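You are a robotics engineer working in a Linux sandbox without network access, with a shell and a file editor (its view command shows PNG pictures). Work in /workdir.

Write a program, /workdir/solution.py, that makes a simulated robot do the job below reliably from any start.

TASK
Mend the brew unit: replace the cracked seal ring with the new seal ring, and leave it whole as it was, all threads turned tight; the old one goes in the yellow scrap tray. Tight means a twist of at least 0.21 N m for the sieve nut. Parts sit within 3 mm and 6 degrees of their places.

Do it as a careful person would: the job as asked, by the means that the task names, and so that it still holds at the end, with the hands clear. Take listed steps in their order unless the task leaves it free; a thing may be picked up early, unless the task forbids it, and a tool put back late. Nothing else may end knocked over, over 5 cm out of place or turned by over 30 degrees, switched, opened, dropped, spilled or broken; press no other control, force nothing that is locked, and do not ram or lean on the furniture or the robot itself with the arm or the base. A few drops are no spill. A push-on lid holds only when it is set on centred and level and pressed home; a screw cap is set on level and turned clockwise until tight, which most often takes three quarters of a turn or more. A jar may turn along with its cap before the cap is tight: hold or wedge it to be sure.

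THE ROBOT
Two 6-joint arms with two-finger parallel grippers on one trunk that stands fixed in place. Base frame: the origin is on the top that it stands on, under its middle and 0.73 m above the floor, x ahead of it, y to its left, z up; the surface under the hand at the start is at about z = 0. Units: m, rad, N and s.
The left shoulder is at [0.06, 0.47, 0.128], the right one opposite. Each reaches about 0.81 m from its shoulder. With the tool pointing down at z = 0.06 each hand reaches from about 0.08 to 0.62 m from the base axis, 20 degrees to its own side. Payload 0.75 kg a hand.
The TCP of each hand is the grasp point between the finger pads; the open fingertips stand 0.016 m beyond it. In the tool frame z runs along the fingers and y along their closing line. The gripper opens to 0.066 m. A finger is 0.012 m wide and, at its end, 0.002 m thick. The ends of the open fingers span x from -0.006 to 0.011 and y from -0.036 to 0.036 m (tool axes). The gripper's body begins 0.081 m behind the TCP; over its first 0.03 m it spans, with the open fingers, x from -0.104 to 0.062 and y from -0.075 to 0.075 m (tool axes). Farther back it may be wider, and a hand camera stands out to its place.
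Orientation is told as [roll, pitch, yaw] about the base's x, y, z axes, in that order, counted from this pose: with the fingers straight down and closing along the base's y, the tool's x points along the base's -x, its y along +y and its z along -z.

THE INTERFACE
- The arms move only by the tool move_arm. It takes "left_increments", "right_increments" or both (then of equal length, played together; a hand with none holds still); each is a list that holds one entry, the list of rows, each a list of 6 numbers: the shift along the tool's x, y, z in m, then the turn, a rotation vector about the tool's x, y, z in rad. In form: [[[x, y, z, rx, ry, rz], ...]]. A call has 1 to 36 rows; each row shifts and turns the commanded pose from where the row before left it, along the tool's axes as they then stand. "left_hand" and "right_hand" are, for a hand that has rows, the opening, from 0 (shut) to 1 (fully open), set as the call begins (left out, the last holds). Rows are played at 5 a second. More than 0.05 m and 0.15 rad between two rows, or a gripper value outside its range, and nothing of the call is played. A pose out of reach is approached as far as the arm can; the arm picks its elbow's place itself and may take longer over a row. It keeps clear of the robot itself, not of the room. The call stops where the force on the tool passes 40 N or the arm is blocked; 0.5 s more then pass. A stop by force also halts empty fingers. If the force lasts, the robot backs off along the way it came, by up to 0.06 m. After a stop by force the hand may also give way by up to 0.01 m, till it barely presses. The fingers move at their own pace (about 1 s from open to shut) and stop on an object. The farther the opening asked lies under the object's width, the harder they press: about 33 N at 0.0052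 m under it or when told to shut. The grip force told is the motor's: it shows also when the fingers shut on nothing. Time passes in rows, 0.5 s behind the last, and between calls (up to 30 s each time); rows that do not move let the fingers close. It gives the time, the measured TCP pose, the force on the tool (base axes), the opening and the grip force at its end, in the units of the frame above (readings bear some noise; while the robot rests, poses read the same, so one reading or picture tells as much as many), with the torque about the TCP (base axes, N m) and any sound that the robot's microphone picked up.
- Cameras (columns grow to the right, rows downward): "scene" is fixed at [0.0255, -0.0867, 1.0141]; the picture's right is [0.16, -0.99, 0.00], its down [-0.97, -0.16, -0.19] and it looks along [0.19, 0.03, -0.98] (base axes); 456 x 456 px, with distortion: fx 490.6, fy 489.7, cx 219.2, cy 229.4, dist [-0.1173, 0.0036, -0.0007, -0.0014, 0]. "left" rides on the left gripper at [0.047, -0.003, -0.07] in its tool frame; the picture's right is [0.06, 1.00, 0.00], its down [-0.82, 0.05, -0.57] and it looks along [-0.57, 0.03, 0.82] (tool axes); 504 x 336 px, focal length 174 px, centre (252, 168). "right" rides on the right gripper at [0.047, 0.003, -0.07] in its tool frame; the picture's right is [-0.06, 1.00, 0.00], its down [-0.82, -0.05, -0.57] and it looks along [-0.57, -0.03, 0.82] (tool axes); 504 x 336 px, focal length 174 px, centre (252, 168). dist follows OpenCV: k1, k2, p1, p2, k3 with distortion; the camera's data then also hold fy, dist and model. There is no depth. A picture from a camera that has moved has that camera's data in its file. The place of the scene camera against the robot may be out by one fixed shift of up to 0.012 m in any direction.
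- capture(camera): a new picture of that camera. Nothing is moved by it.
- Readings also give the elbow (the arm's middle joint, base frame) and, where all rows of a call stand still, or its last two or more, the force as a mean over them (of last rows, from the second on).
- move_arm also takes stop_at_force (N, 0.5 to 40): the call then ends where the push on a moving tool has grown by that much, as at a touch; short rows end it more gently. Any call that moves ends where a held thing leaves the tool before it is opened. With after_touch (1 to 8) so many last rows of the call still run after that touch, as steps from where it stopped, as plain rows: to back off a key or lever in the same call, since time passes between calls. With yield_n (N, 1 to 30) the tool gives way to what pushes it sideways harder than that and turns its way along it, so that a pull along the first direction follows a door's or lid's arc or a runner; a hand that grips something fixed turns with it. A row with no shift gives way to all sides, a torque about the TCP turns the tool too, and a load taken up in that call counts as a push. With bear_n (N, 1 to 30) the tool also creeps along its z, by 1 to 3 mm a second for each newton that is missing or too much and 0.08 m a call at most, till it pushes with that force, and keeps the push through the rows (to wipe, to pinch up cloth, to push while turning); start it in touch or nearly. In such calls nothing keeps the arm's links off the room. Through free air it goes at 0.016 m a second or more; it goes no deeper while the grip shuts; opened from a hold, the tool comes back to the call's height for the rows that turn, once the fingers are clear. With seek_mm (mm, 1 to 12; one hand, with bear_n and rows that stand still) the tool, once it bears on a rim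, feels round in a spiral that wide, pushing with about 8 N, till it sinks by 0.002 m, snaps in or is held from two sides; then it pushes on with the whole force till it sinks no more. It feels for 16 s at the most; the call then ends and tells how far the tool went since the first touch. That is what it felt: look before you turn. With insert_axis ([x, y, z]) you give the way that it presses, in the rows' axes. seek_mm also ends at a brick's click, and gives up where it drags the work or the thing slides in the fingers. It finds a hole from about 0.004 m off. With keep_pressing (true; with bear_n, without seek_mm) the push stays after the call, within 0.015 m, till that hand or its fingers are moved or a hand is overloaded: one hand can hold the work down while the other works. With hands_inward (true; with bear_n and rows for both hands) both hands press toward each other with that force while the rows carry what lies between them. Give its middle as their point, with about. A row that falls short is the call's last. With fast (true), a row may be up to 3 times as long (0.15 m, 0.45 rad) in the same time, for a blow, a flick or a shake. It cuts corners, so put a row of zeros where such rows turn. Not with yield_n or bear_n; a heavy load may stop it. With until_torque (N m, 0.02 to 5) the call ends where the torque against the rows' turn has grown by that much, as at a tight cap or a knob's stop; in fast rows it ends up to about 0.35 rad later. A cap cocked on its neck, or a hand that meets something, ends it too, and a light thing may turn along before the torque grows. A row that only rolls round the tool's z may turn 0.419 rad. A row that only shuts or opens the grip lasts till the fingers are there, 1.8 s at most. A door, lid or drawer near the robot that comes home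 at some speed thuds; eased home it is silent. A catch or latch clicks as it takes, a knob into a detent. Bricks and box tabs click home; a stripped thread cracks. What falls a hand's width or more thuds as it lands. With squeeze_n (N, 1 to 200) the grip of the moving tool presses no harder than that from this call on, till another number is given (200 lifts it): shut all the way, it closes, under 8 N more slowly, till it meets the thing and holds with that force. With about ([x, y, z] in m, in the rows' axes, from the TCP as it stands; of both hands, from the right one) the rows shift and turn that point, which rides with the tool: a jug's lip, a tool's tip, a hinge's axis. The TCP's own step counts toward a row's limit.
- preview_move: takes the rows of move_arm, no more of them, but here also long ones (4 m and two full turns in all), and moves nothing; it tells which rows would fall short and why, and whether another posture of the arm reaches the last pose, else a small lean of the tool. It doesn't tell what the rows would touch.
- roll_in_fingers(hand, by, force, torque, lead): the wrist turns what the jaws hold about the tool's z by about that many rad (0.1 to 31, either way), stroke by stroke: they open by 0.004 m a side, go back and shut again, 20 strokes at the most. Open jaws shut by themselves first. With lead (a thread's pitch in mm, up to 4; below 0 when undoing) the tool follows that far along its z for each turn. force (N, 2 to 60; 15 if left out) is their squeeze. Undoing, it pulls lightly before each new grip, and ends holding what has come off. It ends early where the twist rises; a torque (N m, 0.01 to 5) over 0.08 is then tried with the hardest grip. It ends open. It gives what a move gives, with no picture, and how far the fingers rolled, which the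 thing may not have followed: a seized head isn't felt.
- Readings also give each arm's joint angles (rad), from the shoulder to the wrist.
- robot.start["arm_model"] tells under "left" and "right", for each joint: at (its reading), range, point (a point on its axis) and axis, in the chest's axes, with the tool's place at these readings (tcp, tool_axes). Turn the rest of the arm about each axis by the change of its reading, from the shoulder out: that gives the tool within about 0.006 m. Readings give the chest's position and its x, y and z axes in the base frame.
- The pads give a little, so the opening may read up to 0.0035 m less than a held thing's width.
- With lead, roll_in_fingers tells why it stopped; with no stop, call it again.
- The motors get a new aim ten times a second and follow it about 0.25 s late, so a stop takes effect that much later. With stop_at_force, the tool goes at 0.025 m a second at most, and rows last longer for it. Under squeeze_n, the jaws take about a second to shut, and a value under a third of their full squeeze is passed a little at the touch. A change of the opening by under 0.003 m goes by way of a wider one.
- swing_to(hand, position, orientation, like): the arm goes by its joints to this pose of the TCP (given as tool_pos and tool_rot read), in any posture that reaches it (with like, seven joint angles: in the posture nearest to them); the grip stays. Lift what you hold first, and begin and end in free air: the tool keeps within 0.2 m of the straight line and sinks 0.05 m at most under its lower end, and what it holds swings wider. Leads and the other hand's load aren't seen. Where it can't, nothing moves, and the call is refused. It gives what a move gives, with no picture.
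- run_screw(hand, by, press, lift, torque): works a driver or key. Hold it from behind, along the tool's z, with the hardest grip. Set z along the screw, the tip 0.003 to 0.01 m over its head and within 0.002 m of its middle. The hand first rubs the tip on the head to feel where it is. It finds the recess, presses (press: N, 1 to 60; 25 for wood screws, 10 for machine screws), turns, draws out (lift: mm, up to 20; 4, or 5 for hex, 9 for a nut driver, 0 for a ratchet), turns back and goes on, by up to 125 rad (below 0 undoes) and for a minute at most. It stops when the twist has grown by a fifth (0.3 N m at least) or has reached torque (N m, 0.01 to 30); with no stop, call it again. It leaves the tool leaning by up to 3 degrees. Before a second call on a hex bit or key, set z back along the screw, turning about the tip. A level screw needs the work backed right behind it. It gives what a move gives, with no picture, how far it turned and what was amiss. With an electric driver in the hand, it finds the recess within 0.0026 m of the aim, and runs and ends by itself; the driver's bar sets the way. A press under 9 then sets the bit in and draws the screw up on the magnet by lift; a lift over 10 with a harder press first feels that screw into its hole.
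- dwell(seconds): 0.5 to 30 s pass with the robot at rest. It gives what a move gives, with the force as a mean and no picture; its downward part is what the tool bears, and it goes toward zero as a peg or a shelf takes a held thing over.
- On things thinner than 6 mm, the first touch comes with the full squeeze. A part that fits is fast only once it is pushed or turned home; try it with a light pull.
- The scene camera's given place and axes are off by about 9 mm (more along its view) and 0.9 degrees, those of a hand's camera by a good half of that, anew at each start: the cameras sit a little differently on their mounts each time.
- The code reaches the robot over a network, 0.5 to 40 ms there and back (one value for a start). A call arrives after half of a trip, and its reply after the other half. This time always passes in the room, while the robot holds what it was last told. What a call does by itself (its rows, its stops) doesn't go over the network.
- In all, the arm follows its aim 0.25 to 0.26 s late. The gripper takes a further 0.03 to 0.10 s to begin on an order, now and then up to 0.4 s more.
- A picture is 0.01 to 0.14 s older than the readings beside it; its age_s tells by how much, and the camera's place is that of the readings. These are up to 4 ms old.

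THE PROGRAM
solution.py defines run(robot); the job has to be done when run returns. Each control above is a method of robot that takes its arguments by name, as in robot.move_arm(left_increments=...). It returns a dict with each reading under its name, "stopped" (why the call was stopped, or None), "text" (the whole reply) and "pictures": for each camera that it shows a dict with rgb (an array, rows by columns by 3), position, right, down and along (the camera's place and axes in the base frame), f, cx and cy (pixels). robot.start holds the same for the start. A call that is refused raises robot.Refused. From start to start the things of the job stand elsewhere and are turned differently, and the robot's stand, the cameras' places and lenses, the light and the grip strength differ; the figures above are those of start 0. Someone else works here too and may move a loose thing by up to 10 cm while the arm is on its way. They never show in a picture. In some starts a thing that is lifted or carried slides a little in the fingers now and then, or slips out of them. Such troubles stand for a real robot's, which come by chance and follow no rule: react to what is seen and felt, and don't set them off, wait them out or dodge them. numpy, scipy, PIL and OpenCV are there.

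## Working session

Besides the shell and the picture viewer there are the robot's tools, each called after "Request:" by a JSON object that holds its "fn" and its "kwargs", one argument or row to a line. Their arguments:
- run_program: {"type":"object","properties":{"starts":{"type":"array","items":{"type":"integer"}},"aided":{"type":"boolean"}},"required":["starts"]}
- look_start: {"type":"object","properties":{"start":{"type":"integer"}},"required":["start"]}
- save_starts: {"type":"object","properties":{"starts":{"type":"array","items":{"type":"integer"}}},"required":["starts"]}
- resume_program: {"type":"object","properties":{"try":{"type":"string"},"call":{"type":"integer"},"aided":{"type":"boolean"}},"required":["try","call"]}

Start 0 reads:
t: 0.0
left_tool_pos: [0.2732, 0.0928, 0.2753]
left_tool_rot: [0.012, 0.009, -0.005]
left_force: [0.9, -1.7, -0.1]
left_wrist_torque: [-0.03, -0.01, -0.01]
left_width: 0.0661
left_finger_force: 0.1
left_joint angles: [1.056, 0.305, 0.0, 1.0, 0.002, 1.852, 1.049]
left_elbow: [0.134, 0.3434, 0.3942]
right_tool_pos: [0.3009, -0.1852, 0.2759]
right_tool_rot: [-0.009, 0.009, 0.005]
right_force: [0.2, -0.3, 0.1]
right_wrist_torque: [-0.03, -0.01, 0.01]
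right_width: 0.066
right_finger_force: 0.0
right_joint angles: [0.869, 0.07, 0.0, 1.325, 0.002, 1.759, 0.862]
right_elbow: [0.1105, -0.4098, 0.424]
chest position: [-0.0002, -0.0, 0.128]
chest axes: [[1.0, 0.0, 0.0], [0.0, 1.0, 0.0], [0.0, 0.0, 1.0]]
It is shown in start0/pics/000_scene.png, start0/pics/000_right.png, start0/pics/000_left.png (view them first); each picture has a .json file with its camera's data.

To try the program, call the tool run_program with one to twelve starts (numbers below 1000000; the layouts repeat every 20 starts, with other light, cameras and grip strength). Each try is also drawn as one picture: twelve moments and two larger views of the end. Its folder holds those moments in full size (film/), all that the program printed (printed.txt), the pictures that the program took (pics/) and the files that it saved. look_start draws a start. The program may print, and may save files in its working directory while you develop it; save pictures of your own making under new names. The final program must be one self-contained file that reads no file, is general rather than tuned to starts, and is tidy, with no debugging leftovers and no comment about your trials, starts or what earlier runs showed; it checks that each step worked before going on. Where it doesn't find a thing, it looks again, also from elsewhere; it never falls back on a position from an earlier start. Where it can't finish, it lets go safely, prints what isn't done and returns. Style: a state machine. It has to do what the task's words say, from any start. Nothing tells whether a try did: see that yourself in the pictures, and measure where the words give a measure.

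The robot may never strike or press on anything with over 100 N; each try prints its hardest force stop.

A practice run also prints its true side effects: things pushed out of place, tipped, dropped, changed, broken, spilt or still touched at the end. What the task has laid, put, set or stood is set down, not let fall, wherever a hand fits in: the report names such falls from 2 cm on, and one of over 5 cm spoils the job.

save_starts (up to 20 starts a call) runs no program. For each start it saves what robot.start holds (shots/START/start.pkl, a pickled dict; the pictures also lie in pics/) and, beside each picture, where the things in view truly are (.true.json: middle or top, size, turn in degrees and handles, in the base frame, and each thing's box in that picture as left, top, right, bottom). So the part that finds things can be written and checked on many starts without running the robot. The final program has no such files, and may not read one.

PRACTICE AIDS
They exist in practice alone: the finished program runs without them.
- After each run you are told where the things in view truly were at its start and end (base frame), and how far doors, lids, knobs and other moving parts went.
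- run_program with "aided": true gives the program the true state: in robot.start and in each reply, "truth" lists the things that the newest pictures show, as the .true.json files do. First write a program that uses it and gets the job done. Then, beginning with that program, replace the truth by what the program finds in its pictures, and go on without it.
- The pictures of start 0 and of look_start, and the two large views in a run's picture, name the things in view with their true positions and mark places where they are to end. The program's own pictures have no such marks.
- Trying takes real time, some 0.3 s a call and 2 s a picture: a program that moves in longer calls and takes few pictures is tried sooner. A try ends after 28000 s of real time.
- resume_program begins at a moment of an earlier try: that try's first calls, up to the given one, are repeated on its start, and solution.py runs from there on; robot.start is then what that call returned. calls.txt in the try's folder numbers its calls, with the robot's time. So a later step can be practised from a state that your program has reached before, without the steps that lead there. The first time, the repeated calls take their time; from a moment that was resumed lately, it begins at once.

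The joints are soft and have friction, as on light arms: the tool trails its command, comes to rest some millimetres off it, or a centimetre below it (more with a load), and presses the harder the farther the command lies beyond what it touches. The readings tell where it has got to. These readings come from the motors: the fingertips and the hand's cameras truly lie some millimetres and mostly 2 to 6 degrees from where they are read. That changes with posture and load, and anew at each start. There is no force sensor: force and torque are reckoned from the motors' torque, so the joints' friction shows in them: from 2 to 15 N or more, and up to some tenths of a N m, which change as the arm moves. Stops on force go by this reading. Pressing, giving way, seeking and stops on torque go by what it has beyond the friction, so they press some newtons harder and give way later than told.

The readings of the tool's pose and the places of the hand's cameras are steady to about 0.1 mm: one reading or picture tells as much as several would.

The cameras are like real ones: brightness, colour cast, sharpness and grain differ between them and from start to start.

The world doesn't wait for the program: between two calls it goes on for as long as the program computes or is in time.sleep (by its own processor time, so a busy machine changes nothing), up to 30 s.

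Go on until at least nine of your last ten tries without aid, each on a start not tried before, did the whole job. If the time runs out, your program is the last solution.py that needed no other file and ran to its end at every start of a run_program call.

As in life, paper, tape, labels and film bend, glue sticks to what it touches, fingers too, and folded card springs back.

```bash
cd /workdir; ls -laR . | head -50; cat start0/pics/*.json; nproc; python3 -c "import cv2, scipy, numpy; print(cv2.__version__, scipy.__version__, numpy.__version__)"
```

```text
.:
total 16
drwxr-xr-x  4 agent agent 4096 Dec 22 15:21 .
drwxr-xr-x 22 root  root  4096 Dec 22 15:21 ..
drwxr-xr-x  2 agent agent 4096 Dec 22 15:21 pics
drwxr-xr-x  3 agent agent 4096 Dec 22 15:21 start0

./pics:
total 8
drwxr-xr-x 2 agent agent 4096 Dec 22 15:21 .
drwxr-xr-x 4 agent agent 4096 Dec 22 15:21 ..

./start0:
total 12
drwxr-xr-x 3 agent agent 4096 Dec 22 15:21 .
drwxr-xr-x 4 agent agent 4096 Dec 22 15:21 ..
drwxr-xr-x 2 agent agent 4096 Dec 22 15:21 pics

./start0/pics:
total 720
drwxr-xr-x 2 agent agent   4096 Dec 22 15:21 .
drwxr-xr-x 3 agent agent   4096 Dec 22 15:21 ..
-rw-r--r-- 1 agent agent    197 Jan  1  1970 000_left.json
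-rw-r--r-- 1 agent agent 217883 Jan  1  1970 000_left.png
-rw-r--r-- 1 agent agent    200 Jan  1  1970 000_right.json
-rw-r--r-- 1 agent agent 217804 Jan  1  1970 000_right.png
-rw-r--r-- 1 agent agent    278 Jan  1  1970 000_scene.json
-rw-r--r-- 1 agent agent 271501 Jan  1  1970 000_scene.png
{"position": [0.2268, 0.0881, 0.3448], "right": [-0.0534, 0.9985, 0.0144], "down": [0.8214, 0.0357, 0.5693], "along": [0.5678, 0.0422, -0.822], "f": 174.3, "cx": 252.0, "cy": 168.0, "age_s": 0.037}{"position": [0.2533, -0.182, 0.3461], "right": [0.0549, 0.9985, -0.0076], "down": [0.8215, -0.0408, 0.5688], "along": [0.5676, -0.0375, -0.8225], "f": 174.3, "cx": 252.0, "cy": 168.0, "age_s": 0.042}{"position": [0.0255, -0.0867, 1.0141], "right": [0.1601, -0.9871, 0.0], "down": [-0.9685, -0.157, -0.1931], "along": [0.1906, 0.0309, -0.9812], "f": 490.6, "cx": 219.2, "cy": 229.4, "fy": 489.7, "dist": [-0.1173, 0.0036, -0.0007, -0.0014, 0], "model": "radial", "age_s": 0.051}2
4.12.0 1.16.1 2.3.5
```

View /workdir/start0/pics/000_scene.png

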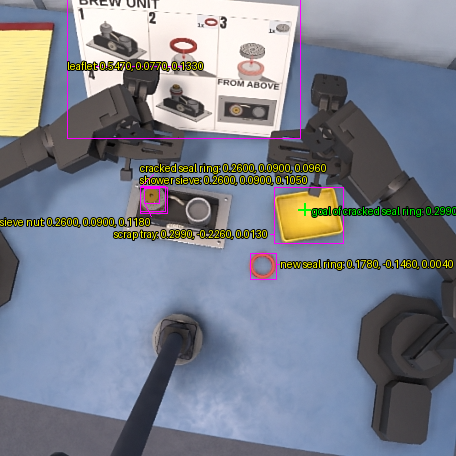

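View /workdir/start0/pics/000_right.png

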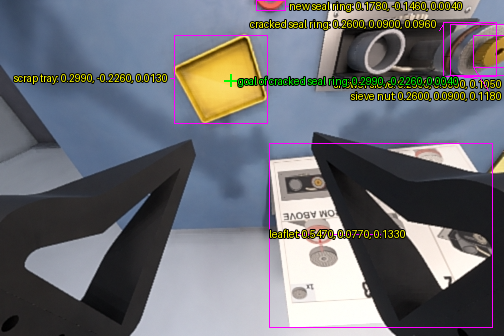

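View /workdir/start0/pics/000_left.png

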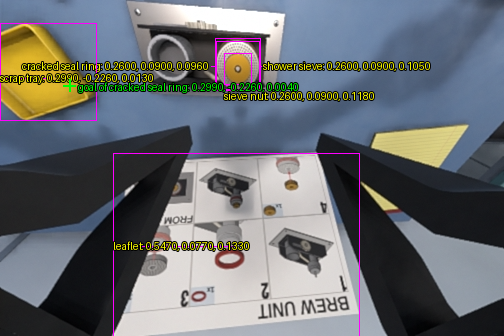

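Request:
{"fn": "save_starts", "kwargs": {
  "starts": [0,1,2,3,4,5,6,7,8,9,10,11,12,13,14,15,16,17,18,19]
}}

```text
shots/0: start.pkl, pics/000_scene.true.json, pics/000_right.true.json, pics/000_left.true.json
shots/1: start.pkl, pics/000_scene.true.json, pics/000_right.true.json, pics/000_left.true.json
shots/2: start.pkl, pics/000_scene.true.json, pics/000_right.true.json, pics/000_left.true.json
shots/3: start.pkl, pics/000_scene.true.json, pics/000_right.true.json, pics/000_left.true.json
shots/4: start.pkl, pics/000_scene.true.json, pics/000_right.true.json, pics/000_left.true.json
shots/5: start.pkl, pics/000_scene.true.json, pics/000_right.true.json, pics/000_left.true.json
shots/6: start.pkl, pics/000_scene.true.json, pics/000_right.true.json, pics/000_left.true.json
shots/7: start.pkl, pics/000_scene.true.json, pics/000_right.true.json, pics/000_left.true.json
shots/8: start.pkl, pics/000_scene.true.json, pics/000_right.true.json, pics/000_left.true.json
shots/9: start.pkl, pics/000_scene.true.json, pics/000_right.true.json, pics/000_left.true.json
shots/10: start.pkl, pics/000_scene.true.json, pics/000_right.true.json, pics/000_left.true.json
shots/11: start.pkl, pics/000_scene.true.json, pics/000_right.true.json, pics/000_left.true.json
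shots/12: start.pkl, pics/000_scene.true.json, pics/000_right.true.json, pics/000_left.true.json
shots/13: start.pkl, pics/000_scene.true.json, pics/000_right.true.json, pics/000_left.true.json
shots/14: start.pkl, pics/000_scene.true.json, pics/000_right.true.json, pics/000_left.true.json
shots/15: start.pkl, pics/000_scene.true.json, pics/000_right.true.json, pics/000_left.true.json
shots/16: start.pkl, pics/000_scene.true.json, pics/000_right.true.json, pics/000_left.true.json
shots/17: start.pkl, pics/000_scene.true.json, pics/000_right.true.json, pics/000_left.true.json
shots/18: start.pkl, pics/000_scene.true.json, pics/000_right.true.json, pics/000_left.true.json
shots/19: start.pkl, pics/000_scene.true.json, pics/000_right.true.json, pics/000_left.true.json
```

```bash
cd /workdir; ls shots/0/pics; cat shots/0/pics/000_scene.true.json; echo; python3 -c "
import pickle,pprint
d=pickle.load(open('shots/0/start.pkl','rb'))
for k,v in d.items():
    if k=='pictures':
        for c,p in v.items(): print(c,{a:(b if a!='rgb' else b.shape) for a,b in p.items()})
    else: print(k); pprint.pprint(v)
"
```

```text
000_left.json
000_left.png
000_left.true.json
000_right.json
000_right.png
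000_right.true.json
000_scene.json
000_scene.png
000_scene.true.json
{"time_s": 0.0, "things": [{"name": "new seal ring", "centre": [0.178, -0.146, 0.004], "size": [0.054, 0.054, 0.008], "yaw": 31.0, "tilt": 0, "foot_top_z": [0.0, 0.008], "box": [250, 253, 276, 279]}, {"name": "shower sieve", "centre": [0.26, 0.09, 0.105], "size": [0.049, 0.047, 0.01], "yaw": -90.0, "tilt": 0, "foot_top_z": [0.1, 0.11], "box": [140, 186, 165, 211]}, {"name": "sieve nut", "centre": [0.26, 0.09, 0.118], "size": [0.028, 0.027, 0.016], "yaw": -90.0, "tilt": 0, "foot_top_z": [0.11, 0.126], "box": [144, 188, 159, 203]}, {"name": "cracked seal ring", "centre": [0.26, 0.09, 0.096], "size": [0.054, 0.054, 0.008], "yaw": -90.0, "tilt": 0, "foot_top_z": [0.092, 0.1], "box": [140, 187, 167, 213]}, {"name": "yellow scrap tray", "top": [0.299, -0.226, 0.004], "size": [0.124, 0.094], "yaw": -71.0}, {"name": "scrap tray", "centre": [0.299, -0.226, 0.013], "size": [0.13, 0.1, 0.025], "yaw": -71.0, "tilt": 0, "foot_top_z": [0.0, 0.025], "box": [274, 187, 343, 243]}, {"name": "leaflet", "centre": [0.547, 0.077, 0.133], "size": [0.42, 0.193, 0.265], "yaw": -86.0, "tilt": 0, "foot_top_z": [0.0, 0.265], "box": [67, -11, 300, 138]}]}
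stopped
None
text
('t: 0.0\n'
 'left_tool_pos: [0.2732, 0.0928, 0.2753]\n'
 'left_tool_rot: [0.012, 0.009, -0.005]\n'
 'left_force: [0.9, -1.7, -0.1]\n'
 'left_wrist_torque: [-0.03, -0.01, -0.01]\n'
 'left_width: 0.0661\n'
 'left_finger_force: 0.1\n'
 'left_joint angles: [1.056, 0.305, 0.0, 1.0, 0.002, 1.852, 1.049]\n'
 'left_elbow: [0.134, 0.3434, 0.3942]\n'
 'right_tool_pos: [0.3009, -0.1852, 0.2759]\n'
 'right_tool_rot: [-0.009, 0.009, 0.005]\n'
 'right_force: [0.2, -0.3, 0.1]\n'
 'right_wrist_torque: [-0.03, -0.01, 0.01]\n'
 'right_width: 0.066\n'
 'right_finger_force: 0.0\n'
 'right_joint angles: [0.869, 0.07, 0.0, 1.325, 0.002, 1.759, 0.862]\n'
 'right_elbow: [0.1105, -0.4098, 0.424]\n'
 'chest position: [-0.0002, -0.0, 0.128]\n'
 'chest axes: [[1.0, 0.0, 0.0], [0.0, 1.0, 0.0], [0.0, 0.0, 1.0]]')
t
0.0
left_tool_pos
[0.2732, 0.0928, 0.2753]
left_tool_rot
[0.012, 0.009, -0.005]
left_force
[0.9, -1.7, -0.1]
left_wrist_torque
[-0.03, -0.01, -0.01]
left_width
0.0661
left_finger_force
0.1
left_joint angles
[1.056, 0.305, 0.0, 1.0, 0.002, 1.852, 1.049]
left_elbow
[0.134, 0.3434, 0.3942]
right_tool_pos
[0.3009, -0.1852, 0.2759]
right_tool_rot
[-0.009, 0.009, 0.005]
right_force
[0.2, -0.3, 0.1]
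right_wrist_torque
[-0.03, -0.01, 0.01]
right_width
0.066
right_finger_force
0.0
right_joint angles
[0.869, 0.07, 0.0, 1.325, 0.002, 1.759, 0.862]
right_elbow
[0.1105, -0.4098, 0.424]
chest position
[-0.0002, -0.0, 0.128]
chest axes
[[1.0, 0.0, 0.0], [0.0, 1.0, 0.0], [0.0, 0.0, 1.0]]
scene {'position': array([ 0.0255, -0.0867,  1.0141]), 'right': array([ 0.1601, -0.9871,  0.    ]), 'down': array([-0.9685, -0.157 , -0.1931]), 'along': array([ 0.1906,  0.0309, -0.9812]), 'f': 490.6, 'cx': 219.2, 'cy': 229.4, 'fy': 489.7, 'dist': array([-0.1173,  0.0036, -0.0007, -0.0014,  0.    ]), 'model': 'radial', 'age_s': 0.051, 'rgb': (456, 456, 3)}
right {'position': array([ 0.2533, -0.182 ,  0.3461]), 'right': array([ 0.0549,  0.9985, -0.0076]), 'down': array([ 0.8215, -0.0408,  0.5688]), 'along': array([ 0.5676, -0.0375, -0.8225]), 'f': 174.3, 'cx': 252.0, 'cy': 168.0, 'age_s': 0.042, 'rgb': (336, 504, 3)}
left {'position': array([0.2268, 0.0881, 0.3448]), 'right': array([-0.0534,  0.9985,  0.0144]), 'down': array([0.8214, 0.0357, 0.5693]), 'along': array([ 0.5678,  0.0422, -0.822 ]), 'f': 174.3, 'cx': 252.0, 'cy': 168.0, 'age_s': 0.037, 'rgb': (336, 504, 3)}
arm_model
{'left': {'at': [1.05558, 0.30508, 0.0, 1.00007, 0.00262, 1.85179, 1.04964],
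          'axis': [[0.0, 0.0, -1.0],
                   [0.8701, 0.4928, 0.0],
                   [0.0, 0.0, 0.0],
                   [0.8701, 0.4928, 0.0],
                   [-0.4755, 0.8396, -0.2625],
                   [0.8705, 0.4922, -0.0025],
                   [0.0097, -0.0121, 0.9999]],
          'point': [[0.06, 0.47, -0.048],
                    [0.06, 0.47, 0.0],
                    [0.06, 0.47, 0.0],
                    [0.1324, 0.3422, 0.2683],
                    [0.2275, 0.1742, 0.3208],
                    [0.2751, 0.0903, 0.347],
                    [0.274, 0.0915, 0.2423]],
          'range': [[-3.05433, 3.05433],
                    [-1.81514, 1.22173],
                    [0.0, 0.0],
                    [0.03491, 3.10669],
                    [-3.05433, 3.05433],
                    [-1.8326, 2.19911],
                    [-3.05433, 3.05433]],
          'slides': [False, False, False, False, False, False, False],
          'tcp': [0.2732, 0.0927, 0.1473],
          'tool_axes': [[-0.9999, 0.0057, 0.009],
                        [0.0059, 0.9999, 0.0121],
                        [-0.009, 0.0121, -0.9999]]},
 'right': {'at': [0.86848, 0.06912, 0.0, 1.32558, 0.00175, 1.75999, 0.86272],
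           'axis': [[0.0, 0.0, 1.0],
                    [-0.7633, 0.646, 0.0],
                    [0.0, 0.0, 0.0],
                    [-0.7633, 0.646, 0.0],
                    [0.636, 0.7515, 0.1752],
                    [-0.7635, 0.6458, 0.0017],
                    [-0.0098, -0.009, -0.9999]],
           'point': [[0.06, -0.47, -0.048],
                     [0.06, -0.47, 0.0],
                     [0.06, -0.47, 0.0],
                     [0.1118, -0.4088, 0.2952],
                     [0.239, -0.2585, 0.3302],
                     [0.3026, -0.1834, 0.3478],
                     [0.3016, -0.1843, 0.243]],
           'range': [[-3.05433, 3.05433],
                     [-1.81514, 1.22173],
                     [0.0, 0.0],
                     [0.03491, 3.10669],
                     [-3.05433, 3.05433],
                     [-1.8326, 2.19911],
                     [-3.05433, 3.05433]],
           'slides': [False, False, False, False, False, False, False],
           'tcp': [0.3007, -0.1852, 0.148],
           'tool_axes': [[-0.9999, -0.0052, 0.009],
                         [-0.0053, 0.9999, -0.0089],
                         [-0.009, -0.009, -0.9999]]}}
```

```bash
cd /workdir; mkdir -p v; python3 -c "
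import cv2,numpy as np
for j in range(2):
  ims=[cv2.imread(f'shots/{i}/pics/000_scene.png') for i in range(j*10,j*10+10)]+[np.zeros((456,456,3),np.uint8)]*2
  cv2.imwrite(f'v/sc{j}.png',np.vstack([np.hstack(ims[k*4:k*4+4]) for k in range(3)]))
im=cv2.imread('shots/0/pics/000_scene.png')
cv2.imwrite('v/a.png',cv2.resize(im[0:300,50:360],None,fx=4,fy=4,interpolation=cv2.INTER_CUBIC))
"
```

```text
(no output)
```

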